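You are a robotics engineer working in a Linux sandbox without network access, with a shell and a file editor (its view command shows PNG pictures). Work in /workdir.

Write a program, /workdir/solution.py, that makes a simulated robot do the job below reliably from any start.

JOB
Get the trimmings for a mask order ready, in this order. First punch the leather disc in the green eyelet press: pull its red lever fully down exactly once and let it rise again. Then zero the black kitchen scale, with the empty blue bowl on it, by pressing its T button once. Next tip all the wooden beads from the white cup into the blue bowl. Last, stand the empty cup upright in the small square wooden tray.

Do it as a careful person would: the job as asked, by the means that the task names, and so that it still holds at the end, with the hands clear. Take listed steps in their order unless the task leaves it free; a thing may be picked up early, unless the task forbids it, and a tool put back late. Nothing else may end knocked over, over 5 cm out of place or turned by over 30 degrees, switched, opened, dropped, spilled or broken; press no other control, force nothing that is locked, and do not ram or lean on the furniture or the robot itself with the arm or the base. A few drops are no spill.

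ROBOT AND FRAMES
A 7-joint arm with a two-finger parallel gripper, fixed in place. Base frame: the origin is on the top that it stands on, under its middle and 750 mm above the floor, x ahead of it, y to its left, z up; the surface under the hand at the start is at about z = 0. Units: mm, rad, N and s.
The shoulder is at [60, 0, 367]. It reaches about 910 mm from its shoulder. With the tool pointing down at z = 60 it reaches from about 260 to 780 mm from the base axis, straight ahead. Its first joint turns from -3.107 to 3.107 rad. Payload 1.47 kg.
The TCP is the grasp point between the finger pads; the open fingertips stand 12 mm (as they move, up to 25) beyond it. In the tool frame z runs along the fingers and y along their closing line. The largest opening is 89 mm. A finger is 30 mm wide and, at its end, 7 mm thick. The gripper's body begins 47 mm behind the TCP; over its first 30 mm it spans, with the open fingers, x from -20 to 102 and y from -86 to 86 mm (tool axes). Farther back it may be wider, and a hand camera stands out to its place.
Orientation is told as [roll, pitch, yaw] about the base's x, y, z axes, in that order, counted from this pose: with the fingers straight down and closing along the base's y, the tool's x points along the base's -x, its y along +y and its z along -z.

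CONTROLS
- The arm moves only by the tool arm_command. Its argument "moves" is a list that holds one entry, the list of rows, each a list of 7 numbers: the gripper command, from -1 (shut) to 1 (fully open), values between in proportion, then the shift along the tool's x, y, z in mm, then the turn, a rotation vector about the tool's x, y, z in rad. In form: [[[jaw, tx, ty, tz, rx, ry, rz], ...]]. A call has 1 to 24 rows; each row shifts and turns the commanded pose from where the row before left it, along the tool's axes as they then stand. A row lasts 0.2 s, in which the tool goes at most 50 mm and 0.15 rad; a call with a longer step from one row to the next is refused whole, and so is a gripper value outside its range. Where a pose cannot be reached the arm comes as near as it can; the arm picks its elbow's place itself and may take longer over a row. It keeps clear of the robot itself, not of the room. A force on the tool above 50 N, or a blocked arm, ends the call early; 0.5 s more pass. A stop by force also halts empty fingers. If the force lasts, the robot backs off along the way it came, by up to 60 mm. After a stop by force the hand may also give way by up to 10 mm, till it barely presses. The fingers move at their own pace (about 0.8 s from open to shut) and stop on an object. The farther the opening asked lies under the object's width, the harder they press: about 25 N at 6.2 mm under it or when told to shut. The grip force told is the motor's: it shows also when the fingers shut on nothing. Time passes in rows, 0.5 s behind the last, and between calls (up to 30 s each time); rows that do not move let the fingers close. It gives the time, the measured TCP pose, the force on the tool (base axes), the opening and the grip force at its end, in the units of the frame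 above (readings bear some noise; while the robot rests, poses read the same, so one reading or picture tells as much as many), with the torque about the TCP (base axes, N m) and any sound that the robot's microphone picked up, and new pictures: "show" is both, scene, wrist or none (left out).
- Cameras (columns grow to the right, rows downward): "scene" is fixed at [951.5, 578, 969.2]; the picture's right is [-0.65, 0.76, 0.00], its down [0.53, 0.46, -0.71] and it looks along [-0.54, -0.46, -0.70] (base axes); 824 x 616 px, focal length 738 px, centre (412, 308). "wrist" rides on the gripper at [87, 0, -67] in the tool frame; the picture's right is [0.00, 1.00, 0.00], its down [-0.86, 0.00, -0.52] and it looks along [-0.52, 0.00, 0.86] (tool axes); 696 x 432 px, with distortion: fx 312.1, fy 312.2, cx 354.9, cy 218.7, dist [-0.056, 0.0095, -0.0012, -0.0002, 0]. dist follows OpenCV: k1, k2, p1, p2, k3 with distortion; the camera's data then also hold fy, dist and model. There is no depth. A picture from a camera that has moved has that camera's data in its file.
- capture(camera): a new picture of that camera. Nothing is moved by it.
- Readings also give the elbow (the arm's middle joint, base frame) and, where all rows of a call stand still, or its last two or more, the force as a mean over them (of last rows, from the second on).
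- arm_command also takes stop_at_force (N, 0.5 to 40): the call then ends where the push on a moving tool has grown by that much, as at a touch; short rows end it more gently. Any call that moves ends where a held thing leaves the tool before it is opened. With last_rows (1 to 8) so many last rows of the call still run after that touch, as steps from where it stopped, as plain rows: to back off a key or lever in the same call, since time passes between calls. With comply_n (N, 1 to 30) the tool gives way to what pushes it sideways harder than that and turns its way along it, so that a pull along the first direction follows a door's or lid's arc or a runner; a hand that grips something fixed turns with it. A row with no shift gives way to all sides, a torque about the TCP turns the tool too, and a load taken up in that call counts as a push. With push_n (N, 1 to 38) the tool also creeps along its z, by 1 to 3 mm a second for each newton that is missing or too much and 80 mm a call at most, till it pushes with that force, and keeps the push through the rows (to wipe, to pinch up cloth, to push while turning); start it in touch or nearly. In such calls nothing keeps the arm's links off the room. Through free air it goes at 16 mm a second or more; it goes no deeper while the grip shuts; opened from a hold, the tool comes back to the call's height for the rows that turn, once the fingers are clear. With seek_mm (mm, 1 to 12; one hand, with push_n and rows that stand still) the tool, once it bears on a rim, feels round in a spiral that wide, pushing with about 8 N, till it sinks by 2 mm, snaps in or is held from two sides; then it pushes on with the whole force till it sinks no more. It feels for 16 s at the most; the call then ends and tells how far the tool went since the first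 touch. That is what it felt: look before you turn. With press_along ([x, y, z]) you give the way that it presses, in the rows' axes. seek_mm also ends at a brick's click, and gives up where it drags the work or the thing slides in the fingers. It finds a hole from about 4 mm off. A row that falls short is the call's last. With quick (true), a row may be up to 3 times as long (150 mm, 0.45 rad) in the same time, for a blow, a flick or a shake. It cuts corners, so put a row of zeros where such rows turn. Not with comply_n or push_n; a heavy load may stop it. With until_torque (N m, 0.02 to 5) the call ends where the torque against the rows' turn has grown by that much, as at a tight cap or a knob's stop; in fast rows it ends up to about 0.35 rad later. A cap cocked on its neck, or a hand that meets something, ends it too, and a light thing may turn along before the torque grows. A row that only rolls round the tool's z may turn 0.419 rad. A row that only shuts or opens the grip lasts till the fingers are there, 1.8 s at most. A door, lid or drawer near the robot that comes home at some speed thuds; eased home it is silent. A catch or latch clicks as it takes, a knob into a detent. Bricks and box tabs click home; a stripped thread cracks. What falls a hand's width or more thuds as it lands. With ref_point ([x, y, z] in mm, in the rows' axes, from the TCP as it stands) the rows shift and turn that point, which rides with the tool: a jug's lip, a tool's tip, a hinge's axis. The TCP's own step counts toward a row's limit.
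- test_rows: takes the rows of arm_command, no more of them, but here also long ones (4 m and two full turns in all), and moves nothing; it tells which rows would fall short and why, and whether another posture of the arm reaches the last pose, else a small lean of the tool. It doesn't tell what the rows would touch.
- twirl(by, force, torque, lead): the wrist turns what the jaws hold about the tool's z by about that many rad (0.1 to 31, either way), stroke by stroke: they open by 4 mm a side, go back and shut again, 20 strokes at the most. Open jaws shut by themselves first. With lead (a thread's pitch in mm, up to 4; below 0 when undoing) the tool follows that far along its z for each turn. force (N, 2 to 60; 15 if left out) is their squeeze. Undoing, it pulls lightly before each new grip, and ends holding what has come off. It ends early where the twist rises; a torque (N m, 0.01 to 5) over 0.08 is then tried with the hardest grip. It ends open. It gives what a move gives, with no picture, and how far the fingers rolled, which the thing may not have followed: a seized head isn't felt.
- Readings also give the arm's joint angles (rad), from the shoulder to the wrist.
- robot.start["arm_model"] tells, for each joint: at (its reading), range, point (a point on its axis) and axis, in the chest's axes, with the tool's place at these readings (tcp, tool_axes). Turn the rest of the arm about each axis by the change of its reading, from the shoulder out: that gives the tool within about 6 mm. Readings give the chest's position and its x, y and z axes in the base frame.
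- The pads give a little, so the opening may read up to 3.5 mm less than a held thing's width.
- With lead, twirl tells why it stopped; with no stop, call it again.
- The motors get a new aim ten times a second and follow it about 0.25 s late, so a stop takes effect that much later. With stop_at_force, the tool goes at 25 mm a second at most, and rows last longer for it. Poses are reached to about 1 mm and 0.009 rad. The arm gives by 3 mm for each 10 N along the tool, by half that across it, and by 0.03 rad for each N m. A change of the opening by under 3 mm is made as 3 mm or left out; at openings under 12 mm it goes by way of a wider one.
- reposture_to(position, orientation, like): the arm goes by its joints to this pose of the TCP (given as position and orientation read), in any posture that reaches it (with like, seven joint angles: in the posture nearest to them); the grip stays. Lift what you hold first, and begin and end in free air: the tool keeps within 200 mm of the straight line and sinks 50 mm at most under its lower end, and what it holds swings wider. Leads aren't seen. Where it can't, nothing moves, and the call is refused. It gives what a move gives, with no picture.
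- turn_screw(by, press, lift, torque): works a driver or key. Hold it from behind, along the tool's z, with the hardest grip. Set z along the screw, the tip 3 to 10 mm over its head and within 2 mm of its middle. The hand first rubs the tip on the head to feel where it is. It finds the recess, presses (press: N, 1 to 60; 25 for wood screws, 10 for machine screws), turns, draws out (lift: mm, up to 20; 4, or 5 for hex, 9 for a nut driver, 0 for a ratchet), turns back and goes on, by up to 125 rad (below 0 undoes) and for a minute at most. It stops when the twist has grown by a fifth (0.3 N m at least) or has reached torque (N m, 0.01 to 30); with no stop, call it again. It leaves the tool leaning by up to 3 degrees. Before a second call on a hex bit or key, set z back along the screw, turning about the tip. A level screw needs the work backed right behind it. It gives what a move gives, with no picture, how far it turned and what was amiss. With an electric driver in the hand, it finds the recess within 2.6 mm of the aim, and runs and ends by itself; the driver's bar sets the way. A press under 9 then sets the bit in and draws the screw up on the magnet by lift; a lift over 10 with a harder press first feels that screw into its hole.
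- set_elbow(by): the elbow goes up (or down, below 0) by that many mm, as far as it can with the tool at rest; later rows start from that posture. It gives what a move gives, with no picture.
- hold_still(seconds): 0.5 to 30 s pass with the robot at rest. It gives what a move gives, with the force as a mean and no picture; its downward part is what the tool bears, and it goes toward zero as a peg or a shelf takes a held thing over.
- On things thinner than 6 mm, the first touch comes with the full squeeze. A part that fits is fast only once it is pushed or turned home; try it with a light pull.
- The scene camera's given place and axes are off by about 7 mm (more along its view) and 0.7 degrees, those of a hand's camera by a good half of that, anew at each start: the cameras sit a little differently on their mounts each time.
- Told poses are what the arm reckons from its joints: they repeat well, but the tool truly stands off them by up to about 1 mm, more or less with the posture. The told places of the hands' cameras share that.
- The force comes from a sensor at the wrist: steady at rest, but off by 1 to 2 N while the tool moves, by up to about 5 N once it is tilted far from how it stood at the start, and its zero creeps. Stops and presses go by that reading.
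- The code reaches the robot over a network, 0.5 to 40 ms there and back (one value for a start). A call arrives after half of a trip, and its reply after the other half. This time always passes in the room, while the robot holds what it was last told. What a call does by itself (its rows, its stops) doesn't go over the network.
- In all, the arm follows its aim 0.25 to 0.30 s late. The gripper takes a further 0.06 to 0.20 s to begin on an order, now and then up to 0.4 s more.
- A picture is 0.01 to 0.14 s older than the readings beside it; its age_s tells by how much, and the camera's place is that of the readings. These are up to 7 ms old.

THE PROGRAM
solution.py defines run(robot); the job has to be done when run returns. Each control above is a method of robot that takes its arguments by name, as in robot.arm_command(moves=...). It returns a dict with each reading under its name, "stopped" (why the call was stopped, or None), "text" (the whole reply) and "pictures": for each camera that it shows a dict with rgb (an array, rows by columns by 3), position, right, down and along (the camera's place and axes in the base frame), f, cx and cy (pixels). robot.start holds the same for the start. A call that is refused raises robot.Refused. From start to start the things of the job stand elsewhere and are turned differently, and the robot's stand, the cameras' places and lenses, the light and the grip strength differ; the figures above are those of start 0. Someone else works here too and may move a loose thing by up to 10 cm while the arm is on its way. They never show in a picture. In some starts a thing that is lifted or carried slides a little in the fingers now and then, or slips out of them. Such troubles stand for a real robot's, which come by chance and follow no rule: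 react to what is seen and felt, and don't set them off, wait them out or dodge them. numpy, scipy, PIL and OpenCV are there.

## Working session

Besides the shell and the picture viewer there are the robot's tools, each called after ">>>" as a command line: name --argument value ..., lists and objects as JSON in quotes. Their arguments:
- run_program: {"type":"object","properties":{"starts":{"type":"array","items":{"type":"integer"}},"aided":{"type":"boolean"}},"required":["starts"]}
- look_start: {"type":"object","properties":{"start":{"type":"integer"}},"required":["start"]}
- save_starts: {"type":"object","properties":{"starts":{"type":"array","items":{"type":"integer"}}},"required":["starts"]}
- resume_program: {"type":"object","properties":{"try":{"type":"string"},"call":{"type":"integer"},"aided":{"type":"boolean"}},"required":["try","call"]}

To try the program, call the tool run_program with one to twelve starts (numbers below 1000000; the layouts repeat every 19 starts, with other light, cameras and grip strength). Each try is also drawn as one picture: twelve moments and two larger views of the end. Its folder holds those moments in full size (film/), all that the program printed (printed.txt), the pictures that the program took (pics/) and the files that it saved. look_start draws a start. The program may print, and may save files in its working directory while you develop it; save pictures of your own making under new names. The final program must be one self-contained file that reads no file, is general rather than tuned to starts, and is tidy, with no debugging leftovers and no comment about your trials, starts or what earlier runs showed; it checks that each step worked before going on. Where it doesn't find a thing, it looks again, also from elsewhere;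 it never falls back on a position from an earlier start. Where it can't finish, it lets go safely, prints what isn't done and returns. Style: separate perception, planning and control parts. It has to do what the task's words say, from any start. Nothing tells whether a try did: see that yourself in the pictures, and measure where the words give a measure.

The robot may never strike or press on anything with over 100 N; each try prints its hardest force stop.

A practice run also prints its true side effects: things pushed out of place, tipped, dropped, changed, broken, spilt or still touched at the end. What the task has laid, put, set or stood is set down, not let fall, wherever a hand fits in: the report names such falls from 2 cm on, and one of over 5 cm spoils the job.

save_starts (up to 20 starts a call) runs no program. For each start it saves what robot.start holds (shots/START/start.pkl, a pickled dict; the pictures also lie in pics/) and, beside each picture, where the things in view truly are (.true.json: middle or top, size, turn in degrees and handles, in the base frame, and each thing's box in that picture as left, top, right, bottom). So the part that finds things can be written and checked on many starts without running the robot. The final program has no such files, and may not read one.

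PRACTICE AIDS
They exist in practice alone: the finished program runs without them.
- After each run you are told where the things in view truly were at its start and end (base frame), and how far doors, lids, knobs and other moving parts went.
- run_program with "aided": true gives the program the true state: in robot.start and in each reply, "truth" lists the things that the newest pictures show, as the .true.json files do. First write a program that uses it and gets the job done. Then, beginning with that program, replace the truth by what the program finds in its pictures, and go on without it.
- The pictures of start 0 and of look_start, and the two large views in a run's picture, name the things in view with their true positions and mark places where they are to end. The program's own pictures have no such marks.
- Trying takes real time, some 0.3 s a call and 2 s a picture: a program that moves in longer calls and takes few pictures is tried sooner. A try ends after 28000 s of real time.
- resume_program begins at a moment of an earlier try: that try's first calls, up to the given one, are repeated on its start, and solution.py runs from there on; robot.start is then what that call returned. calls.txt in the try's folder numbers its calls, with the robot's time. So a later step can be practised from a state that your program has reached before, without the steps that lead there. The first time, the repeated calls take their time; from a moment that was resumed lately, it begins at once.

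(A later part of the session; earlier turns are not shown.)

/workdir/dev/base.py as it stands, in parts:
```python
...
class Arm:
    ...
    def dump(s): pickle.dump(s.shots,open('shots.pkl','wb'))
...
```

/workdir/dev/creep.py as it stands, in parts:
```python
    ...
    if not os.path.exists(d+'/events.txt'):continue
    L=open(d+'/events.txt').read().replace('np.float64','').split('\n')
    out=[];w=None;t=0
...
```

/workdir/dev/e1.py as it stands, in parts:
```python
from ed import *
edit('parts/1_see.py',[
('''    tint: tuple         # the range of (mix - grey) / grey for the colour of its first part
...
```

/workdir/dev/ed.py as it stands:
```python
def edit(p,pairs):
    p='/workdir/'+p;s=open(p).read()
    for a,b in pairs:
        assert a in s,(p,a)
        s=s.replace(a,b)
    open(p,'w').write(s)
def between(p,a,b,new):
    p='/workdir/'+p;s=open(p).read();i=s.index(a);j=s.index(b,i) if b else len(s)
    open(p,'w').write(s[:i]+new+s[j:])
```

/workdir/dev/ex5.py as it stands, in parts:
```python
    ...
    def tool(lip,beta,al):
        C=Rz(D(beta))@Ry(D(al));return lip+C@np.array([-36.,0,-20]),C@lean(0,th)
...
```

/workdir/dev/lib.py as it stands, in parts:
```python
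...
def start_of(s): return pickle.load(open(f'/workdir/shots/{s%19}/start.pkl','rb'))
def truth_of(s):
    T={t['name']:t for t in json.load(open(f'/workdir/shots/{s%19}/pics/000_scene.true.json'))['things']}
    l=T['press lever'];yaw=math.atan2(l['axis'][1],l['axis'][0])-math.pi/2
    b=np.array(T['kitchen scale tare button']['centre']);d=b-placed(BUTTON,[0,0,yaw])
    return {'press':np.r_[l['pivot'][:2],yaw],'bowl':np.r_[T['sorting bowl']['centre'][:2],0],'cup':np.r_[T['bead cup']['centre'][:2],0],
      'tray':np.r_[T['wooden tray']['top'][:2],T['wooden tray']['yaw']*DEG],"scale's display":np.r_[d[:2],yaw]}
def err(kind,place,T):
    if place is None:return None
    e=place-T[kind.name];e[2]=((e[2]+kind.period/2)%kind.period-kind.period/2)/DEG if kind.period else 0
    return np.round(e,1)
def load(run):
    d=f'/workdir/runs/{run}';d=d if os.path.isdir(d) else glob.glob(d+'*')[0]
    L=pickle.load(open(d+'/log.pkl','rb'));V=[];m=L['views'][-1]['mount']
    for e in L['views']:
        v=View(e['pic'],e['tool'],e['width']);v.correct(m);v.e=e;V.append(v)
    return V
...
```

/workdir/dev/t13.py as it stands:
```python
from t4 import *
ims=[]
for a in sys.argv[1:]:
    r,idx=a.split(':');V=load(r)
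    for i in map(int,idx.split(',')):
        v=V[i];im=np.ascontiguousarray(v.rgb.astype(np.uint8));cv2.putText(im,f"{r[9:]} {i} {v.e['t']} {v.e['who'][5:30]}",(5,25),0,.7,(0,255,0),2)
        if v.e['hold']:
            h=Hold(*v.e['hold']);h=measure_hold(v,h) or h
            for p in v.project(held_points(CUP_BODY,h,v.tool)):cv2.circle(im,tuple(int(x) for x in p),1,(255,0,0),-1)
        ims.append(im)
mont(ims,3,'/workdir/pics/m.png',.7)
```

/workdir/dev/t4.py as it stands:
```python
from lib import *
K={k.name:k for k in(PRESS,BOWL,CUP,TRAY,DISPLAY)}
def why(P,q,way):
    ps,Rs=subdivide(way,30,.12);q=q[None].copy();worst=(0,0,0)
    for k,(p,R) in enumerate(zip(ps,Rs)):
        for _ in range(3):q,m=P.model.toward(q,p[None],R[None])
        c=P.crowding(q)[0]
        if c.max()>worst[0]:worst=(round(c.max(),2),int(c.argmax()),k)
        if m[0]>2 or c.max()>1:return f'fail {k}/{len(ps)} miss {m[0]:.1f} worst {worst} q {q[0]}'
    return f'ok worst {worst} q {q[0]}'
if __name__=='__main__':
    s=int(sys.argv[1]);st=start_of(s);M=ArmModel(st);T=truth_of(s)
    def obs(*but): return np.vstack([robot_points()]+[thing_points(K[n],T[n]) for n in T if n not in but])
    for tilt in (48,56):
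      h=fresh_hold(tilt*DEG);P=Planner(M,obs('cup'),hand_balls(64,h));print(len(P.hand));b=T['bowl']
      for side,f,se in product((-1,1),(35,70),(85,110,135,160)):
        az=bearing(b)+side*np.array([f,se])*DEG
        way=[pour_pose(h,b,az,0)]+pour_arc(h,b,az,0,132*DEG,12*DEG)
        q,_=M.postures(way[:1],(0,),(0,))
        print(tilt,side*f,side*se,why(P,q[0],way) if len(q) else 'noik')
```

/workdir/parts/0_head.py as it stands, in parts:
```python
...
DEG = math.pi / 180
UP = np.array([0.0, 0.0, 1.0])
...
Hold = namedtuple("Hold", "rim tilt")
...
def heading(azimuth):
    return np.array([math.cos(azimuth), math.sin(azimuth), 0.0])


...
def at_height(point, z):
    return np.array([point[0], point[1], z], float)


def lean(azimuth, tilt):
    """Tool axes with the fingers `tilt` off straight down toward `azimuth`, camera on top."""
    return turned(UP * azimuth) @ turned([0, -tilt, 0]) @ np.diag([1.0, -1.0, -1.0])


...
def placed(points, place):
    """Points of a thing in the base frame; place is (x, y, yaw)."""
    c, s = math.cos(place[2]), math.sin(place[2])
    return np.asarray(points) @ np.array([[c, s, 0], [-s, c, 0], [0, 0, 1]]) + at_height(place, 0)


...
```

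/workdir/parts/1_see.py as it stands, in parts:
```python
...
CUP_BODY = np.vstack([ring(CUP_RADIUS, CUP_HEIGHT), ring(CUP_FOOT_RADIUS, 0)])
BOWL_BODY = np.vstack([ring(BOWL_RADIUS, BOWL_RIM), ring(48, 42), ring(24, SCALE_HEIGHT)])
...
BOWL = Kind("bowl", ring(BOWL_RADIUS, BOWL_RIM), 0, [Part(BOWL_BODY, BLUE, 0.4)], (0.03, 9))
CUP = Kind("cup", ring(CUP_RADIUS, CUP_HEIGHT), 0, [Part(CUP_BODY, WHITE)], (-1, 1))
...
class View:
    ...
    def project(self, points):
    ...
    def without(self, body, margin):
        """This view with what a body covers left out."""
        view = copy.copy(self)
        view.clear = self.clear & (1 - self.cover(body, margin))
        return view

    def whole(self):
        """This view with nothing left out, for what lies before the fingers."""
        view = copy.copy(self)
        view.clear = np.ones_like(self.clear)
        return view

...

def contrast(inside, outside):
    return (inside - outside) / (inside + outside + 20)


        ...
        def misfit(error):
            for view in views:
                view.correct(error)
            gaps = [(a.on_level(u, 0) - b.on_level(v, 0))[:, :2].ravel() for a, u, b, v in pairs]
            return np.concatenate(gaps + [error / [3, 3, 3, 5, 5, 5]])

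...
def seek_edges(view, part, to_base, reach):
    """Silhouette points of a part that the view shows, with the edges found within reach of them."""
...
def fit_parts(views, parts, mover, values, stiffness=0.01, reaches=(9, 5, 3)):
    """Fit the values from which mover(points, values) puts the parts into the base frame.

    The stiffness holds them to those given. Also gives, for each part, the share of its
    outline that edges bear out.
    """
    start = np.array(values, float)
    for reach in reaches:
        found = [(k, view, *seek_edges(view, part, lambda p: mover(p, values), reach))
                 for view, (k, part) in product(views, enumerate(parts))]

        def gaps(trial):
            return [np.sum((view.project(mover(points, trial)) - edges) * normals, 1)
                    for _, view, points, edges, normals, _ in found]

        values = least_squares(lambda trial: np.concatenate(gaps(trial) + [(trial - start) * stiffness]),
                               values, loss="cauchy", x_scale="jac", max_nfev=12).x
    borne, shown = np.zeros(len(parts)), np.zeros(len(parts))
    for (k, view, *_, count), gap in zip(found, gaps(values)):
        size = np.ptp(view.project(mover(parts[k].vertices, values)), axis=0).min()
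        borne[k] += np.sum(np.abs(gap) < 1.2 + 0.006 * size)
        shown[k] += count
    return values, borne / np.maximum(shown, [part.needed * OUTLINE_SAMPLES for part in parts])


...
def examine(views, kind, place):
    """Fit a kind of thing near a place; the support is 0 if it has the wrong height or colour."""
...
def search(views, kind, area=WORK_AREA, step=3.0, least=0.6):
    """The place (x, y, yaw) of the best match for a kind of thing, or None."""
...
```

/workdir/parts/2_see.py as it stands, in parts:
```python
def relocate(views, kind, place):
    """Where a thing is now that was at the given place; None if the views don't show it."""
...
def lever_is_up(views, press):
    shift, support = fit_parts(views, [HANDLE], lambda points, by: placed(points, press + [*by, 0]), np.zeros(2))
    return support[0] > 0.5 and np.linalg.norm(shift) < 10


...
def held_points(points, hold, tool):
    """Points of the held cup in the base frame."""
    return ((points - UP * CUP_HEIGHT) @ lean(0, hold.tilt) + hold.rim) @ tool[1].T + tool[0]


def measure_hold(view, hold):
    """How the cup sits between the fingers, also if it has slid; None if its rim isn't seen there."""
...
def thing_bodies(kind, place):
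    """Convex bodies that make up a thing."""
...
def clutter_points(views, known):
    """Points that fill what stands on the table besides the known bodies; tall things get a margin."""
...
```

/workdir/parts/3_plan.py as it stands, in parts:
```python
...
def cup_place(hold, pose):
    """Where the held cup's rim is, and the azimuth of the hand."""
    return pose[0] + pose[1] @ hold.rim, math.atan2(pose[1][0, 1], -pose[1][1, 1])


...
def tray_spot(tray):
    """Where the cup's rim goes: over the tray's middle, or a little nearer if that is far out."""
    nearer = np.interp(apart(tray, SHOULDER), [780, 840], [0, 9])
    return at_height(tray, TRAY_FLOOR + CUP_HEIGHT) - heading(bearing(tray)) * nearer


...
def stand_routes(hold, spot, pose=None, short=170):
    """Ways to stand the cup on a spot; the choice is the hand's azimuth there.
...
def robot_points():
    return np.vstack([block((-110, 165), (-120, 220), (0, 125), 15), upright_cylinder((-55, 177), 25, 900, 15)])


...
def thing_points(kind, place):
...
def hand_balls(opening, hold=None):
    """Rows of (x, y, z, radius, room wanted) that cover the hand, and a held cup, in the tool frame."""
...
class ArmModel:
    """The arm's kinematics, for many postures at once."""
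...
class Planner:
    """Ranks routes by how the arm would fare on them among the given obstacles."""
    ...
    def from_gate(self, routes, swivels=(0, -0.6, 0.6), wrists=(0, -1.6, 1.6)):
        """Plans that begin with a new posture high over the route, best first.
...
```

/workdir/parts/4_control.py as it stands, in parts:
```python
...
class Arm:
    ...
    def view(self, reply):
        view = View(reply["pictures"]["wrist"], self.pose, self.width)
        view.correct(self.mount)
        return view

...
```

View /workdir/pics/m.png

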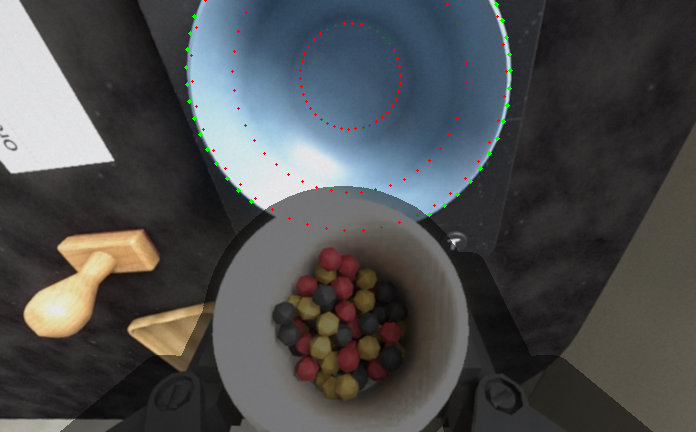

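```bash
cd /workdir; cat > /tmp/d.py <<'E'
import sys,glob,os;sys.path.insert(0,'/workdir/dev')
from t4 import *
for r in('040_start608','040_start602'):
  V=load(r);v=V[19];h=Hold(*v.e['hold']);h=measure_hold(v,h) or h
  w=v.without(held_points(CUP_BODY,h,v.tool),10);p=v.e['places']['bowl']
  mv=lambda points,x:placed(points,x)+UP*x[3]
  for re_ in((9,),(9,5),(9,5,3)):
    val,sup=fit_parts([w],BOWL.parts,mv,np.r_[p,0],stiffness=np.array([.01,.01,1000,.4]),reaches=re_)
    pts,edges,n,c=seek_edges(w,BOWL.parts[0],lambda q:mv(q,val),3)
    print(val,sup,c,len(pts),np.sum((w.project(mv(pts,val))-edges)*n,1).round(1))
E
python3 /tmp/d.py
```

```text
[661.65  93.11   0.     0.11] [0.36] 27 11 [ 2.   1.7  1.   1.  -0.5 -1.  -1.  -1.7 -2.2 -2.7 -2.7]
[662.6   91.52   0.     1.62] [0.52] 29 15 [-0.5 -0.7  0.   0.  -0.5  0.5  0.   0.2  0.2  0.  -0.2  0.  -0.2 -0.2 -0.5]
[662.06  91.44  -0.     2.58] [0.52] 28 23 [-0.2 -1.5 -1.7 -2.  -2.2 -2.2 -2.7 -2.5 -2.5 -0.7  0.   0.  -0.5  0.5  0.   0.2  0.2  0.  -0.2  0.  -0.2 -0.2  0. ]
[ 530.42 -101.54   -0.     -0.69] [0.75] 19 19 [ 0.   0.   0.2 -0.2  0.2  0.2  0.   0.   1.   0.   0.2  0.   0.   0.2  0.2  0.   0.  -0.2 -0.5]
[ 530.58 -101.65   -0.     -0.81] [0.79] 19 19 [ 0.   0.   0.2 -0.2  0.   0.  -0.2  0.2  0.7 -0.2  0.  -0.2 -0.2  0.   0.2  0.   0.  -0.2 -0.5]
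[ 530.68 -101.68   -0.     -0.82] [0.79] 19 19 [ 0.   0.2  0.2 -0.2 -0.2 -0.2 -0.5  0.   0.7 -0.2  0.   0.2  0.   0.2  0.2  0.2  0.2  0.  -0.2]
```

```bash
cd /workdir; cat > /tmp/e.py <<'E'
import sys;sys.path.insert(0,'/workdir/dev')
from ed import *
edit('parts/1_see.py',[('''values, loss="cauchy", x_scale="jac", max_nfev=12).x''','''values, loss="cauchy", f_scale=reach / 3, x_scale="jac", max_nfev=12).x''')])
E
cat > dev/reg.py <<'E'
"""reg.py tag : supports and places of examine() on all logged close views"""
import sys,glob,os;sys.path.insert(0,'/workdir/dev')
from t4 import *
R={}
for d in sorted(sum([glob.glob(f'/workdir/runs/{r}_start*') for r in('030','035','037','040')],[])):
    V=load(os.path.basename(d));s=int(d.split('start')[1]);T=truth_of(s)
    for i,v in enumerate(V):
        who=v.e['who'];P=v.e['places'];w=v
        if 'look_around' in who or i==0:continue
        if v.e['hold']:
            h0=Hold(*v.e['hold']);h=measure_hold(v,h0);R[d[-12:],i,'hold']=(h is not None,(h or h0).rim);w=v.without(held_points(CUP_BODY,h or h0,v.tool),10)
        ks=[]
        if 'aim_at_bowl' in who or 'sight_button' in who or 'button_is_clear' in who:ks=['bowl']
        if 'close_on_cup' in who and who.startswith('look<look'):ks=['cup']
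        if who.startswith('look<look<stand<'):ks=['tray']
        if 'shows_zero' in who:ks=["scale's display"];w=v.without(placed(BOWL_BODY,P['bowl']),4)
        if 'approach_lever' in who or 'pull_lever' in who:R[d[-12:],i,'lever']=(lever_is_up([v],P['press']),np.zeros(3))
        for k in ks:
            g=examine([w],K[k],P[k]);R[d[-12:],i,k]=(g.support,g.place)
    if s%4==0:
        O=V[:7]
        for k in('press','bowl','cup','tray'):
            p=search(O,K[k]);R[d[-12:],0,'s'+k]=(0 if p is None else examine(O,K[k],p).support,np.zeros(3) if p is None else err(K[k],p,T))
pickle.dump(R,open(f'/tmp/reg_{sys.argv[1]}.pkl','wb'))
E
(python3 dev/reg.py a &) ; sleep 3; python3 /tmp/e.py; time python3 dev/reg.py b; sleep 15; cat > dev/cmp.py <<'E'
import pickle,sys,numpy as np
np.set_printoptions(precision=1,suppress=True)
A,B=(pickle.load(open(f'/tmp/reg_{t}.pkl','rb')) for t in sys.argv[1:3])
for kind in sorted({k[2] for k in A}):
    ks=[k for k in A if k[2]==kind]
    print(kind,len(ks),'mean',*[round(np.mean([float(X[k][0]) for k in ks]),3) for X in(A,B)],'low',*[sum(X[k][0]<=.6 for k in ks) for X in(A,B)])
    for k in ks:
        if abs(float(A[k][0])-float(B[k][0]))>.15 or (A[k][0]>.6 and np.linalg.norm((A[k][1]-B[k][1])[:3 if kind=='hold' else 2])>2):print('   ',k[:2],round(float(A[k][0]),2),round(float(B[k][0]),2),A[k][1],B[k][1])
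E
python3 dev/cmp.py a b
```

```text
bowl 245 mean 0.973 0.972 low 3 3
cup 104 mean 0.963 0.964 low 2 2
    ('037_start546', 14) 0.84 1.0 [570.8 130.4   0. ] [570.5 131.3   0. ]
hold 541 mean 0.994 0.994 low 3 3
    ('040_start601', 24) 1.0 1.0 [ 44.4   1.  -20.1] [ 47.8   2.  -13.9]
    ('040_start602', 23) 1.0 1.0 [ 41.5   1.5 -14.7] [ 41.9   0.5 -17.9]
    ('040_start607', 26) 1.0 1.0 [ 36.6  -0.1 -14.6] [ 35.9  -0.4 -12.2]
lever 96 mean 1.0 1.0 low 0 0
sbowl 13 mean 0.905 0.905 low 0 0
scale's display 51 mean 0.959 0.958 low 3 3
scup 13 mean 0.973 0.972 low 0 0
spress 13 mean 0.891 0.889 low 0 0
stray 13 mean 0.983 0.978 low 0 0
tray 51 mean 0.939 0.932 low 3 3
    ('040_start601', 24) 0.36 0.0 [ 345.4 -396.9    1.1] [ 344.2 -397.1    1.1]
real	2m47.324s
user	2m44.167s
sys	0m1.132s
```

```bash
cd /workdir; cat > /tmp/d.py <<'E'
import sys,glob,os;sys.path.insert(0,'/workdir/dev')
from t4 import *
V=load('040_start608');v=V[19];h=Hold(*v.e['hold']);h=measure_hold(v,h) or h
w=v.without(held_points(CUP_BODY,h,v.tool),10);p=v.e['places']['bowl']
mv=lambda points,x:placed(points,x)+UP*x[3]
x0=np.r_[p,0];print(x0)
pts,edges,n,c=seek_edges(w,BOWL.parts[0],lambda q:mv(q,x0),9)
g=lambda x:np.sum((w.project(mv(pts,x))-edges)*n,1)
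print(g(x0).round(1))
for kw in(dict(x_scale='jac',max_nfev=12),dict(x_scale='jac',max_nfev=100),dict(max_nfev=12)):
    r=least_squares(lambda x:np.r_[g(x),(x-x0)*np.array([.01,.01,1000,.4])],x0,loss='cauchy',f_scale=3,**kw);print(r.x,r.nfev,r.status,g(r.x).round(1))
E
python3 /tmp/d.py
```

```text
[661.01  91.39   0.     0.  ]
[-5.5 -4.7 -5.  -5.2 -4.7 -4.7 -4.7 -5.  -5.5 -5.  -5.5 -5.2 -4.7 -5.  -4.5 -4.2 -4.2 -4.7 -4.5 -4.7 -5.5 -5.2 -5.7 -5.7 -5.7 -5.5 -5.5 -5.5]
[661.14  92.04   0.     0.35] 12 0 [-5.1 -5.5 -5.8 -6.1 -5.6 -5.6 -5.7 -5.9 -6.3 -5.8 -6.2 -5.7 -5.3 -5.3 -1.7 -1.6 -1.7 -2.4 -2.2 -2.7 -3.7 -3.5 -4.2 -4.5 -4.7 -4.5 -4.7 -4.9]
[661.02  91.51  -0.     3.92] 21 3 [-0.1  0.5  0.3  0.   0.5  0.4  0.5  0.1 -0.5  0.1 -0.6 -0.5  0.1 -0.4  0.   0.6  0.4  0.2  0.3  0.2 -0.3 -0.2 -0.6 -0.4 -0.4 -0.3 -0.2 -0.1]
[661.02  91.51  -0.     3.92] 12 4 [-0.1  0.5  0.3  0.   0.5  0.4  0.5  0.1 -0.5  0.1 -0.6 -0.5  0.1 -0.4  0.   0.6  0.4  0.2  0.3  0.2 -0.3 -0.2 -0.6 -0.4 -0.4 -0.3 -0.2 -0.1]
```

```bash
cd /workdir; cat > /tmp/e.py <<'E'
import sys;sys.path.insert(0,'/workdir/dev')
from ed import *
edit('parts/1_see.py',[('''f_scale=reach / 3, x_scale="jac", max_nfev=12).x''','''f_scale=reach / 3, max_nfev=12).x''')])
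E
python3 /tmp/e.py; (python3 dev/reg.py c &) ; sleep 3; cp parts/1_see.py /tmp/1_see_c.py; cat > /tmp/e.py <<'E'
import sys;sys.path.insert(0,'/workdir/dev')
from ed import *
edit('parts/1_see.py',[('''        values = least_squares(lambda trial: np.concatenate(gaps(trial) + [(trial - start) * stiffness]),
                               values, loss="cauchy", f_scale=reach / 3, max_nfev=12).x
''','''        values = robust_fit(lambda trial: np.concatenate(gaps(trial) + [(trial - start) * stiffness]),
                            values, reach / 3)
'''),('''def contrast(inside''','''def robust_fit(misfit, values, scale):
    """Least squares in which misfits well over the scale count for little."""
    for _ in range(6):
        gaps = misfit(values)
        slopes = np.column_stack([(misfit(values + step) - gaps) * 1e4 for step in np.eye(len(values)) / 1e4])
        weights = 1 / np.hypot(1, gaps / scale)
        values = values - np.linalg.lstsq(slopes * weights[:, None], gaps * weights, rcond=None)[0]
    return values


def contrast(inside''')])
E
python3 /tmp/e.py; time python3 dev/reg.py d; sleep 40; python3 dev/cmp.py a c; echo; python3 dev/cmp.py a d
```

```text
bowl 245 mean 0.973 0.974 low 3 2
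    ('040_start608', 19) 0.52 1.0 [662.1  91.4  -0. ] [661.   91.6  -0. ]
cup 104 mean 0.963 0.964 low 2 2
    ('037_start546', 14) 0.84 1.0 [570.8 130.4   0. ] [570.5 131.3   0. ]
hold 541 mean 0.994 0.994 low 3 3
    ('040_start601', 24) 1.0 1.0 [ 44.4   1.  -20.1] [ 47.8   2.  -13.9]
    ('040_start602', 23) 1.0 1.0 [ 41.5   1.5 -14.7] [ 42.7  -0.1 -15.5]
    ('040_start607', 26) 1.0 1.0 [ 36.6  -0.1 -14.6] [ 35.9  -0.4 -12.2]
lever 96 mean 1.0 1.0 low 0 0
sbowl 13 mean 0.905 0.905 low 0 0
scale's display 51 mean 0.959 0.958 low 3 3
scup 13 mean 0.973 0.972 low 0 0
spress 13 mean 0.891 0.888 low 0 0
stray 13 mean 0.983 0.978 low 0 0
tray 51 mean 0.939 0.931 low 3 3
    ('040_start601', 24) 0.36 0.0 [ 345.4 -396.9    1.1] [ 344.2 -397.1    1.1]

bowl 245 mean 0.973 0.974 low 3 2
    ('040_start608', 19) 0.52 1.0 [662.1  91.4  -0. ] [661.   91.6  -0. ]
cup 104 mean 0.963 0.964 low 2 2
    ('037_start546', 14) 0.84 1.0 [570.8 130.4   0. ] [570.5 131.3   0. ]
hold 541 mean 0.994 0.994 low 3 3
    ('040_start601', 24) 1.0 1.0 [ 44.4   1.  -20.1] [ 46.5   1.7 -13.2]
    ('040_start602', 23) 1.0 1.0 [ 41.5   1.5 -14.7] [ 41.9   0.5 -17.8]
    ('040_start607', 26) 1.0 1.0 [ 36.6  -0.1 -14.6] [ 36.   -0.3 -12.2]
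lever 96 mean 1.0 1.0 low 0 0
sbowl 13 mean 0.905 0.905 low 0 0
scale's display 51 mean 0.959 0.958 low 3 3
scup 13 mean 0.973 0.972 low 0 0
spress 13 mean 0.891 0.889 low 0 0
stray 13 mean 0.983 0.98 low 0 0
tray 51 mean 0.939 0.932 low 3 3
    ('040_start601', 24) 0.36 0.0 [ 345.4 -396.9    1.1] [ 344.2 -397.1    1.3]
real	2m14.669s
user	2m12.371s
sys	0m1.229s
```

```bash
cd /workdir; cp /tmp/1_see_c.py parts/1_see.py; cat > /tmp/f.py <<'E'
import sys,glob,os;sys.path.insert(0,'/workdir/dev')
from t4 import *
def mh(view,hold,piv):
    def mover(points,v):return held_points(points,Hold(v[:3],hold.tilt+v[3]),view.tool)
    axis, upward = UP @ lean(0, hold.tilt), UP @ view.tool[1]
    best=(0,None)
    for distance, way in [(0, axis), *product((10, 20, 30, 40, -10), (axis, upward, (axis + upward) / 2))]:
        v,(s,)=fit_parts([view.whole()],CUP.parts,mover,np.r_[hold.rim-distance*way,piv],np.array([.01,.01,.01,3]),reaches=(16,9,5,3))
        if s>best[0]+.05:best=(s,v)
        if s>.78:break
    return best
for r in sys.argv[1:]:
    V=load(r);o=[];cur=None;piv=0
    for i,v in enumerate(V):
        if not v.e['hold'] or v.opening<40:cur=None;piv=0;continue
        h=cur or Hold(*v.e['hold']);s,x=mh(v,h,piv)
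        if s>.5:cur=Hold(x[:3],h.tilt);piv=x[3]
        p=lean(0,h.tilt)@x[:3];foot=p-60*np.array([math.sin(x[3]),0,math.cos(x[3])])
        o.append(f'{i}:{s:.2f} ({p[0]:.0f},{p[2]:.0f}) {x[3]/DEG:.0f}° f({foot[0]:.0f},{foot[2]:.0f}) w{v.opening:.1f}')
    print(r,' | '.join(o));print()
E
python3 /tmp/f.py 040_start601 040_start602 040_start604 040_start607 040_start610 037_start554 035_start530 030_start506
```

```text
040_start601 16:0.95 (2,30) 3° f(-0,-30) w60.7 | 17:0.90 (7,33) 6° f(0,-27) w59.6 | 18:0.88 (10,38) 7° f(2,-22) w58.5 | 19:0.80 (10,38) 7° f(2,-22) w58.5 | 20:0.82 (10,38) 7° f(2,-21) w58.5 | 21:0.78 (10,38) 8° f(1,-21) w58.5 | 22:0.93 (10,37) 7° f(2,-22) w58.5 | 23:0.92 (9,37) 7° f(2,-22) w58.5 | 24:0.85 (2,42) -52° f(49,5) w55.5 | 25:0.77 (3,43) -49° f(48,3) w55.5 | 26:0.73 (3,43) -49° f(48,4) w55.5 | 27:0.55 (1,51) -51° f(47,13) w53.6 | 28:0.48 (2,50) -52° f(50,13) w53.6 | 29:0.42 (1,53) -56° f(51,20) w52.5 | 30:0.45 (-0,55) -54° f(48,20) w52.5 | 31:0.45 (1,54) -57° f(51,22) w52.5 | 32:0.27 (1,55) -60° f(52,25) w52.5

040_start602 16:0.96 (5,31) -6° f(11,-29) w60.9 | 17:0.98 (6,33) -15° f(22,-24) w59.7 | 18:0.92 (7,32) -15° f(23,-25) w59.2 | 19:0.91 (7,33) -16° f(23,-25) w59.2 | 20:0.94 (7,33) -16° f(24,-25) w59.2 | 21:0.91 (6,34) -21° f(28,-22) w59.2 | 22:0.86 (8,38) -22° f(31,-18) w57.6 | 23:0.95 (8,41) -29° f(38,-11) w56.4 | 24:1.00 (9,43) -34° f(42,-7) w55.6 | 25:0.98 (9,43) -34° f(42,-7) w55.6 | 26:0.95 (9,43) -34° f(42,-7) w55.6

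040_start604 16:0.91 (3,27) 0° f(2,-33) w62.4 | 17:0.93 (2,27) -2° f(4,-32) w62.4 | 18:0.82 (3,28) -2° f(5,-32) w62.4 | 19:0.82 (3,28) -2° f(5,-32) w62.4 | 20:0.93 (4,28) 0° f(3,-32) w62.4 | 21:0.95 (5,29) 5° f(-1,-31) w62.4 | 22:0.89 (3,28) -0° f(3,-32) w62.4 | 23:1.00 (3,26) -1° f(4,-34) w62.4 | 24:0.98 (5,27) 5° f(-0,-33) w62.4 | 25:0.93 (5,27) 6° f(-1,-32) w62.4 | 26:0.98 (4,27) 4° f(0,-33) w62.4

040_start607 16:0.86 (2,28) -1° f(3,-32) w62.4 | 17:0.89 (1,30) -20° f(22,-26) w60.5 | 18:0.80 (2,30) -20° f(23,-26) w60.5 | 19:0.76 (2,31) -20° f(23,-26) w60.5 | 20:0.89 (2,31) -20° f(23,-25) w60.5 | 21:0.98 (2,31) -19° f(22,-26) w60.5 | 22:0.80 (2,30) -20° f(22,-26) w60.5 | 23:0.92 (3,32) -27° f(29,-21) w59.2 | 24:1.00 (2,36) -31° f(33,-16) w58.0 | 25:1.00 (2,36) -32° f(33,-15) w58.0 | 26:1.00 (2,36) -31° f(33,-15) w58.0

040_start610 16:1.00 (2,29) -0° f(2,-31) w61.6 | 17:1.00 (2,29) -1° f(3,-31) w61.6 | 18:0.83 (3,29) -0° f(3,-31) w61.6 | 19:0.78 (3,30) -0° f(3,-30) w61.6 | 20:0.82 (0,30) -11° f(12,-29) w61.6 | 21:0.93 (-1,30) -14° f(14,-28) w61.6 | 22:0.87 (3,29) -0° f(3,-31) w61.6 | 23:1.00 (-1,28) -16° f(16,-30) w61.6 | 24:0.98 (-1,28) -18° f(18,-29) w61.6 | 25:0.98 (-1,28) -17° f(17,-29) w61.6 | 26:0.94 (-1,28) -15° f(15,-30) w61.6

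037_start554 16:0.98 (2,28) 0° f(2,-32) w61.5 | 17:0.94 (2,28) -1° f(3,-32) w61.5 | 18:0.83 (3,28) -0° f(3,-32) w61.5 | 19:0.79 (3,28) 0° f(3,-32) w61.5 | 20:0.73 (4,29) 2° f(2,-31) w61.5 | 21:0.89 (2,33) -28° f(30,-20) w59.6 | 22:0.95 (4,37) -29° f(33,-15) w58.0 | 36:1.00 (1,28) 0° f(1,-32) w61.1 | 37:0.95 (2,34) 1° f(0,-26) w59.6 | 38:0.83 (1,34) 1° f(-0,-26) w59.6 | 39:0.83 (1,34) 1° f(-0,-26) w59.6 | 40:0.97 (1,34) 1° f(0,-26) w59.6

035_start530 16:1.00 (4,27) -2° f(6,-33) w62.8 | 17:0.93 (6,29) -8° f(14,-30) w61.1 | 18:0.77 (5,30) -20° f(26,-27) w60.9 | 19:0.88 (7,30) -22° f(29,-26) w60.1 | 20:0.48 (9,31) -13° f(22,-28) w60.1 | 21:0.43 (9,30) -13° f(22,-28) w60.1 | 22:0.82 (8,29) -22° f(30,-26) w60.1 | 23:0.92 (9,32) -29° f(37,-21) w58.8 | 24:0.93 (9,31) -28° f(37,-22) w58.8 | 25:0.90 (9,32) -28° f(37,-21) w58.8 | 26:0.90 (9,32) -28° f(37,-22) w58.8

030_start506 16:0.98 (2,28) -1° f(3,-32) w61.9 | 17:0.95 (5,29) 2° f(3,-31) w61.1 | 18:0.84 (5,29) 2° f(3,-31) w61.1 | 19:0.79 (5,29) 2° f(3,-31) w61.1 | 20:0.74 (10,35) 2° f(8,-25) w59.5 | 21:0.96 (8,34) -2° f(10,-26) w59.5 | 22:0.87 (9,34) 2° f(8,-26) w59.5 | 23:0.98 (9,34) 2° f(7,-26) w59.5 | 24:0.98 (13,42) 8° f(5,-17) w57.2 | 25:1.00 (14,42) 7° f(6,-18) w57.2 | 26:1.00 (14,42) 7° f(6,-17) w57.2 | 27:0.98 (13,42) 7° f(6,-17) w57.2
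```

```bash
cd /workdir; grep -n "" runs/040_start602/events.txt | sed 's/np.float64//g' | awk '/stand_cup/{f=1} f' | grep -v "repost" | cut -c1-200; grep "note tray" runs/040_start602/events.txt; python3 dev/t13.py 040_start602:23 040_start607:23,26 030_start506:24,27 035_start530:26
```

```text
121:  plan from_here<from_here<carry_to<stand<with_cup<stand_cup 19 of 72 ((2.13), (15.576496409992478), None, array([-0.67,  1.34, -0.36,  1.22, -1.46, -0.98,  0.85]))
122:  move go<carry_to<stand<with_cup<stand_cup t 180.8 p [ 441.8 -366.7  144.8] q [-0.81  0.95 -0.51  1.72 -1.63 -1.22  0.65] F [0.0, 0.0, -0.2] w 56.4   
123:  view 23 look<look<stand<with_cup<stand_cup
124:  hold (array([16.79, -1.52, 40.67]), (48.0))
125:  note tray [ 616.93 -318.4     0.82]
126:  move go<set_down<stand<with_cup<stand_cup t 183.4 p [ 599.5 -323.9   94.3] q [-0.65  1.17 -0.39  1.34 -1.54 -1.    0.91] F [0.1, -0.5, -0.7] w 55.6   
127:  view 24 look<look<set_down<stand<with_cup<stand_cup
128:  hold (array([16.09, -0.98, 45.11]), (48.0))
129:  move go<set_down<stand<with_cup<stand_cup t 184.7 p [ 600.5 -324.2   57.3] q [-0.67  1.26 -0.36  1.28 -1.5  -0.98  0.86] F [0.3, -0.1, -0.1] w 55.6   
130:  view 25 look<look<set_down<stand<with_cup<stand_cup
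131:  hold (array([15.86, -0.92, 45.09]), (48.0))
132:  move touch<set_down<stand<with_cup<stand_cup t 186.9 p [ 600.9 -323.8   39. ] q [-0.68  1.31 -0.35  1.24 -1.49 -0.97  0.85] F [0.1, -0.2, -0.2] w 55.6 {'stop_at_force': 4}  
133:  move touch<set_down<stand<with_cup<stand_cup t 189.7 p [ 601.  -324.1   29.7] q [-0.69  1.34 -0.35  1.22 -1.49 -0.97  0.85] F [0.1, -0.1, 0.9] w 55.6 {'stop_at_force': 3} STOP stopped in row 11:
134:  view 26 look<look<set_down<stand<with_cup<stand_cup
135:  hold (array([15.82, -0.9 , 45.39]), (48.0))
136:  note cup [ 616.74 -320.49    0.  ]
137:  move go<set_down<stand<with_cup<stand_cup t 192.6 p [ 600.5 -323.9   99.8] q [-0.65  1.16 -0.39  1.35 -1.54 -1.    0.92] F [0.1, -0.2, 0.3] w 80.4   
138:  move go<review_tray<stand<with_cup<stand_cup t 194.0 p [ 599.8 -323.7  169.3] q [-0.61  1.01 -0.44  1.39 -1.63 -1.04  1.04] F [0.2, 0.1, 0.3] w 80.4   
139:  view 27 look<look<review_tray<stand<with_cup<stand_cup
140:  note cup [ 600.89 -321.44   -0.  ]
141:  note tray [ 618.   -316.42    0.82]
142:  plan from_here<from_here<rise<let_go 3 of 3 ((1.37), (0.0), None, array([-0.55,  0.66, -0.66,  0.9 , -1.94, -1.47,  1.81]))
143:  move go<rise<let_go t 197.8 p [ 556.5 -299.   499.7] q [-0.55  0.66 -0.68  0.91 -1.94 -1.47  1.8 ] F [0.1, -0.2, 0.3] w 88.4   
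  note tray [ 619.28 -315.44    0.82]
  note tray [ 616.93 -318.4     0.82]
  note tray [ 618.   -316.42    0.82]
```

View /workdir/pics/m.png

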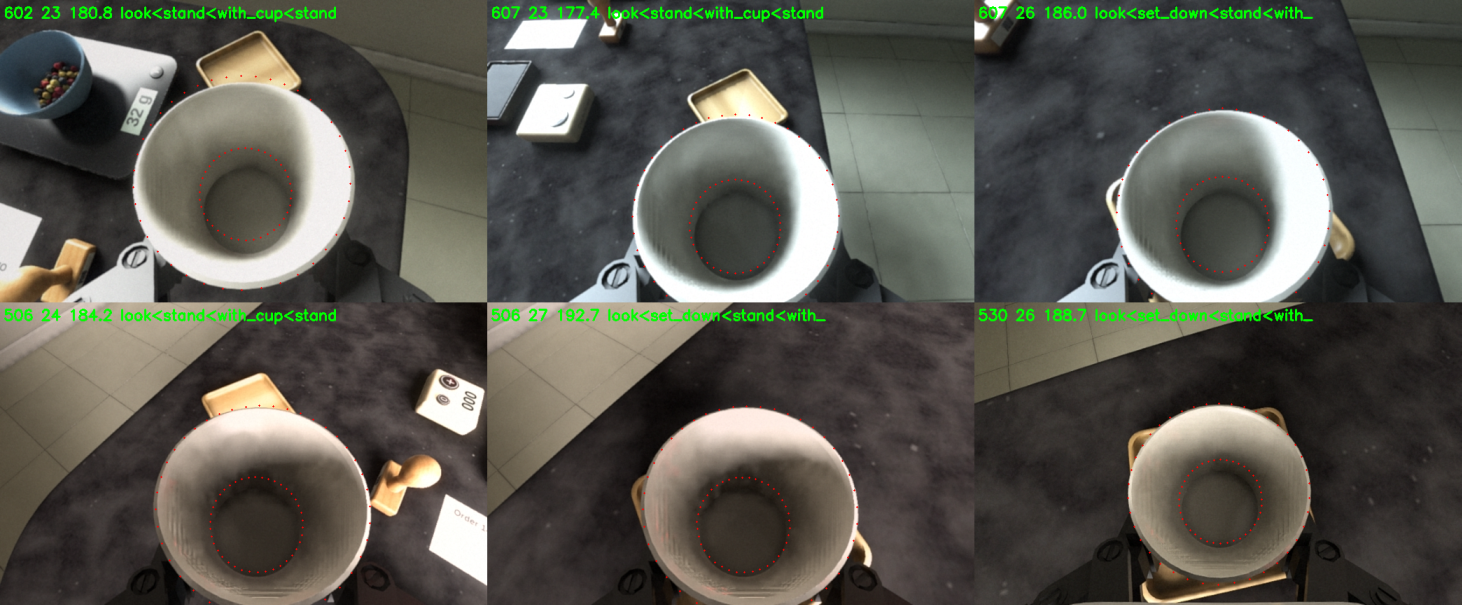

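```bash
cd /workdir; cat > /tmp/g.py <<'E'
import sys,glob,os;sys.path.insert(0,'/workdir/dev')
from t4 import *
rows=[]
for d in sorted(sum([glob.glob(f'/workdir/runs/{r}_start*') for r in('030','035','037','040')],[])):
    V=load(os.path.basename(d))
    k=[i for i,v in enumerate(V) if 'review_tray' in v.e['who']]
    if not k:continue
    i=k[0];v=V[i-1];h=Hold(*v.e['hold']);h=measure_hold(v,h) or h
    c=relocate([V[i]],CUP,V[i].e['places']['cup']);rim,az=cup_place(h,v.tool)
    p=lean(0,h.tilt)@h.rim
    def mover(points,x):return held_points(points,Hold(x[:3],h.tilt+x[3]),v.tool)
    g=(p[0]-2)/55
    x,(s,)=fit_parts([v.whole()],CUP.parts,mover,np.r_[h.rim,g],np.array([.01,.01,.01,30]),reaches=(9,5,3))
    q=lean(0,h.tilt)@x[:3]
    rows.append((p[0],p[2],v.opening,(at_height(c,0)-v.tool[0])@heading(az),h.tilt/DEG,q[0],x[3]/DEG,q[0]-60*math.sin(x[3]),s,int(d.split('start')[1])))
rows.sort()
for r in rows[::4][:8]+rows[-15:]:print('rim %.1f,%.1f w%.1f  stood %.1f  tilt %.0f | free rim %.1f piv %.0f foot %.1f s%.2f  %d'%r)
E
python3 /tmp/g.py
```

```text
rim 0.2,27.6 w62.8  stood 0.9  tilt 56 | free rim -0.3 piv -2 foot 1.8 s1.00  512
rim 0.8,27.5 w62.9  stood 1.2  tilt 56 | free rim 0.6 piv -1 foot 1.4 s1.00  502
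rim 1.3,26.6 w61.9  stood 0.8  tilt 56 | free rim 0.8 piv -2 foot 2.7 s1.00  535
rim 2.1,25.2 w62.0  stood 1.6  tilt 56 | free rim 1.8 piv -1 foot 3.3 s0.98  517
rim 2.8,29.2 w61.6  stood 2.2  tilt 56 | free rim 3.0 piv 1 foot 2.3 s0.94  500
rim 3.3,27.2 w62.7  stood 2.5  tilt 48 | free rim 6.1 piv 10 foot -4.7 s0.98  511
rim 3.5,27.4 w61.6  stood 3.8  tilt 56 | free rim 3.7 piv 1 foot 2.8 s0.91  520
rim 3.8,28.1 w61.9  stood 4.6  tilt 48 | free rim 4.2 piv 2 foot 2.4 s0.98  609
rim 6.9,41.7 w58.0  stood 0.2  tilt 56 | free rim 8.9 piv 7 foot 1.7 s1.00  508
rim 7.0,33.5 w60.9  stood 7.7  tilt 56 | free rim 7.0 piv -0 foot 7.1 s0.98  533
rim 7.0,32.8 w59.9  stood 5.3  tilt 56 | free rim 7.9 piv 4 foot 3.9 s0.92  600
rim 7.1,35.3 w59.2  stood 4.6  tilt 56 | free rim 8.4 piv 5 foot 3.1 s1.00  513
rim 7.4,31.4 w60.3  stood 5.0  tilt 56 | free rim 8.3 piv 5 foot 3.4 s0.98  515
rim 7.7,37.6 w58.8  stood 6.6  tilt 56 | free rim 8.1 piv 2 foot 6.1 s0.89  544
rim 10.0,34.6 w59.2  stood 6.2  tilt 48 | free rim 12.0 piv 8 foot 4.1 s1.00  516
rim 10.0,36.6 w58.0  stood 3.8  tilt 56 | free rim 12.3 piv 9 foot 3.2 s0.96  607
rim 10.8,39.0 w58.0  stood 2.9  tilt 56 | free rim 12.5 piv 7 foot 5.5 s0.96  552
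rim 11.3,31.3 w58.4  stood 5.2  tilt 56 | free rim 12.2 piv 7 foot 4.7 s1.00  603
rim 11.4,36.5 w58.4  stood 9.6  tilt 56 | free rim 12.2 piv 3 foot 8.8 s1.00  518
rim 11.7,40.9 w57.2  stood 3.0  tilt 56 | free rim 13.5 piv 7 foot 6.0 s0.98  506
rim 12.2,34.2 w58.7  stood 8.2  tilt 56 | free rim 12.8 piv 6 foot 6.8 s0.98  532
rim 14.3,32.1 w58.8  stood 10.1  tilt 48 | free rim 15.7 piv 7 foot 8.5 s0.95  530
rim 16.0,45.4 w55.6  stood 0.6  tilt 48 | free rim 14.9 piv -1 foot 16.0 s0.51  602
```

```bash
cd /workdir; for d in runs/0{30,35,37,40}_start*; do s=${d##*start}; a=$(grep -c "go<enter<carry_to" $d/events.txt); e=$(grep -c ELBOW $d/events.txt); [ "$a$e" != 00 ] && echo $d L$((s%19)) gate $a elbow $e; done; grep -h "approach_bowl" runs/040_start601/events.txt | grep plan | sed 's/np.float64//g' | cut -c1-250; cat dev/ed.py
```

```text
runs/030_start506 L12 gate 1 elbow 0
runs/035_start514 L1 gate 1 elbow 0
runs/035_start516 L3 gate 1 elbow 0
runs/037_start516 L3 gate 0 elbow 1
runs/037_start533 L1 gate 0 elbow 1
runs/037_start535 L3 gate 0 elbow 1
runs/037_start538 L6 gate 0 elbow 1
runs/037_start544 L12 gate 1 elbow 1
runs/037_start554 L3 gate 1 elbow 2
runs/040_start601 L12 gate 1 elbow 1
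runs/040_start609 L1 gate 0 elbow 1
runs/040_start611 L3 gate 0 elbow 1
  plan from_here<from_here<approach_bowl<pour<with_cup<tip_beads 12 of 54 ((1.05), array([72.3, 77.3]), None, array([ 0.31,  0.88, -0.1 ,  1.76, -1.01,  1.51, -0.48]))
def edit(p,pairs):
    p='/workdir/'+p;s=open(p).read()
    for a,b in pairs:
        assert a in s,(p,a)
        s=s.replace(a,b)
    open(p,'w').write(s)
def between(p,a,b,new):
    p='/workdir/'+p;s=open(p).read();i=s.index(a);j=s.index(b,i) if b else len(s)
    open(p,'w').write(s[:i]+new+s[j:])
```

```bash
cd /workdir; cat > /tmp/h.py <<'E'
import sys,glob,os;sys.path.insert(0,'/workdir/dev')
from t4 import *
r='040_start601';V=load(r);L=pickle.load(open(f'/workdir/runs/{r}/log.pkl','rb'));v=V[23];P=v.e['places'];M=ArmModel(start_of(601))
h=Hold(*v.e['hold']);cl=clutter_points(V[:7],[b for k,p in P.items() for b in thing_bodies(K[k],p)])
obs=np.vstack([robot_points(),cl]+[thing_points(K[k],p) for k,p in P.items() if k not in('cup','tray')])
PL=Planner(M,obs,hand_balls(58.5,h));spot=tray_spot(P['tray'])
G=PL.from_gate(stand_routes(h,spot));seen={}
for g in G:seen.setdefault(round(g.choice/DEG),g)
for a in sorted(seen):print(a,round(seen[a].cost,2),seen[a].end)
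q=np.array([-0.96,0.67,0.31,1.93,0.77,1.14,-2.48])
for rt in stand_routes(h,spot,v.tool)[::3]:
    if round(rt.choice/DEG) in seen:print(round(rt.choice/DEG),why(PL,q,[v.tool]+rt.poses))
E
python3 /tmp/h.py
```

```text
-159 3.25 [-0.59  1.05 -0.03  1.51 -0.75  1.35  2.65]
-144 2.21 [-0.54  0.95 -0.05  1.74 -0.95  1.17  2.67]
-129 2.27 [-0.56  0.86 -0.02  1.94 -1.23  1.04  2.73]
-114 2.48 [ 0.38  1.25 -0.93  2.22 -0.36  0.21  2.18]
-99 7.12 [ 0.37  1.43 -0.72  1.98  2.1  -0.24 -0.23]
-84 8.11 [ 0.65  1.66 -0.94  2.11  2.74  0.16 -0.79]
-69 9.98 [-1.34  0.73  0.43  2.43 -2.76  1.03  2.81]
-159 fail 10/32 miss 16.6 worst (0, 0, 0) q [-0.65  1.55  0.29  0.21  0.05  2.32 -2.72]
-144 fail 11/34 miss 11.4 worst (0, 0, 0) q [-0.62  1.42  0.28  0.43 -0.03  2.25 -2.84]
-129 fail 14/36 miss 14.0 worst (0, 0, 0) q [-0.54  1.29  0.3   0.68 -0.27  2.17 -3.05]
-114 fail 15/38 miss 21.3 worst (0, 0, 0) q [-0.58  1.12  0.36  1.04 -0.35  2.02 -3.05]
-99 fail 14/38 miss 10.0 worst (0, 0, 0) q [-1.04  0.15  0.46  2.73  2.75  0.69 -3.05]
-84 fail 15/36 miss 7.7 worst (0, 0, 0) q [-1.08  0.07  0.46  2.83  2.81  0.73 -3.05]
-69 fail 17/34 miss 4.8 worst (np.float64(0.63), 20, 16) q [-1.13 -0.04  0.44  2.97  2.95  0.77 -3.05]
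```

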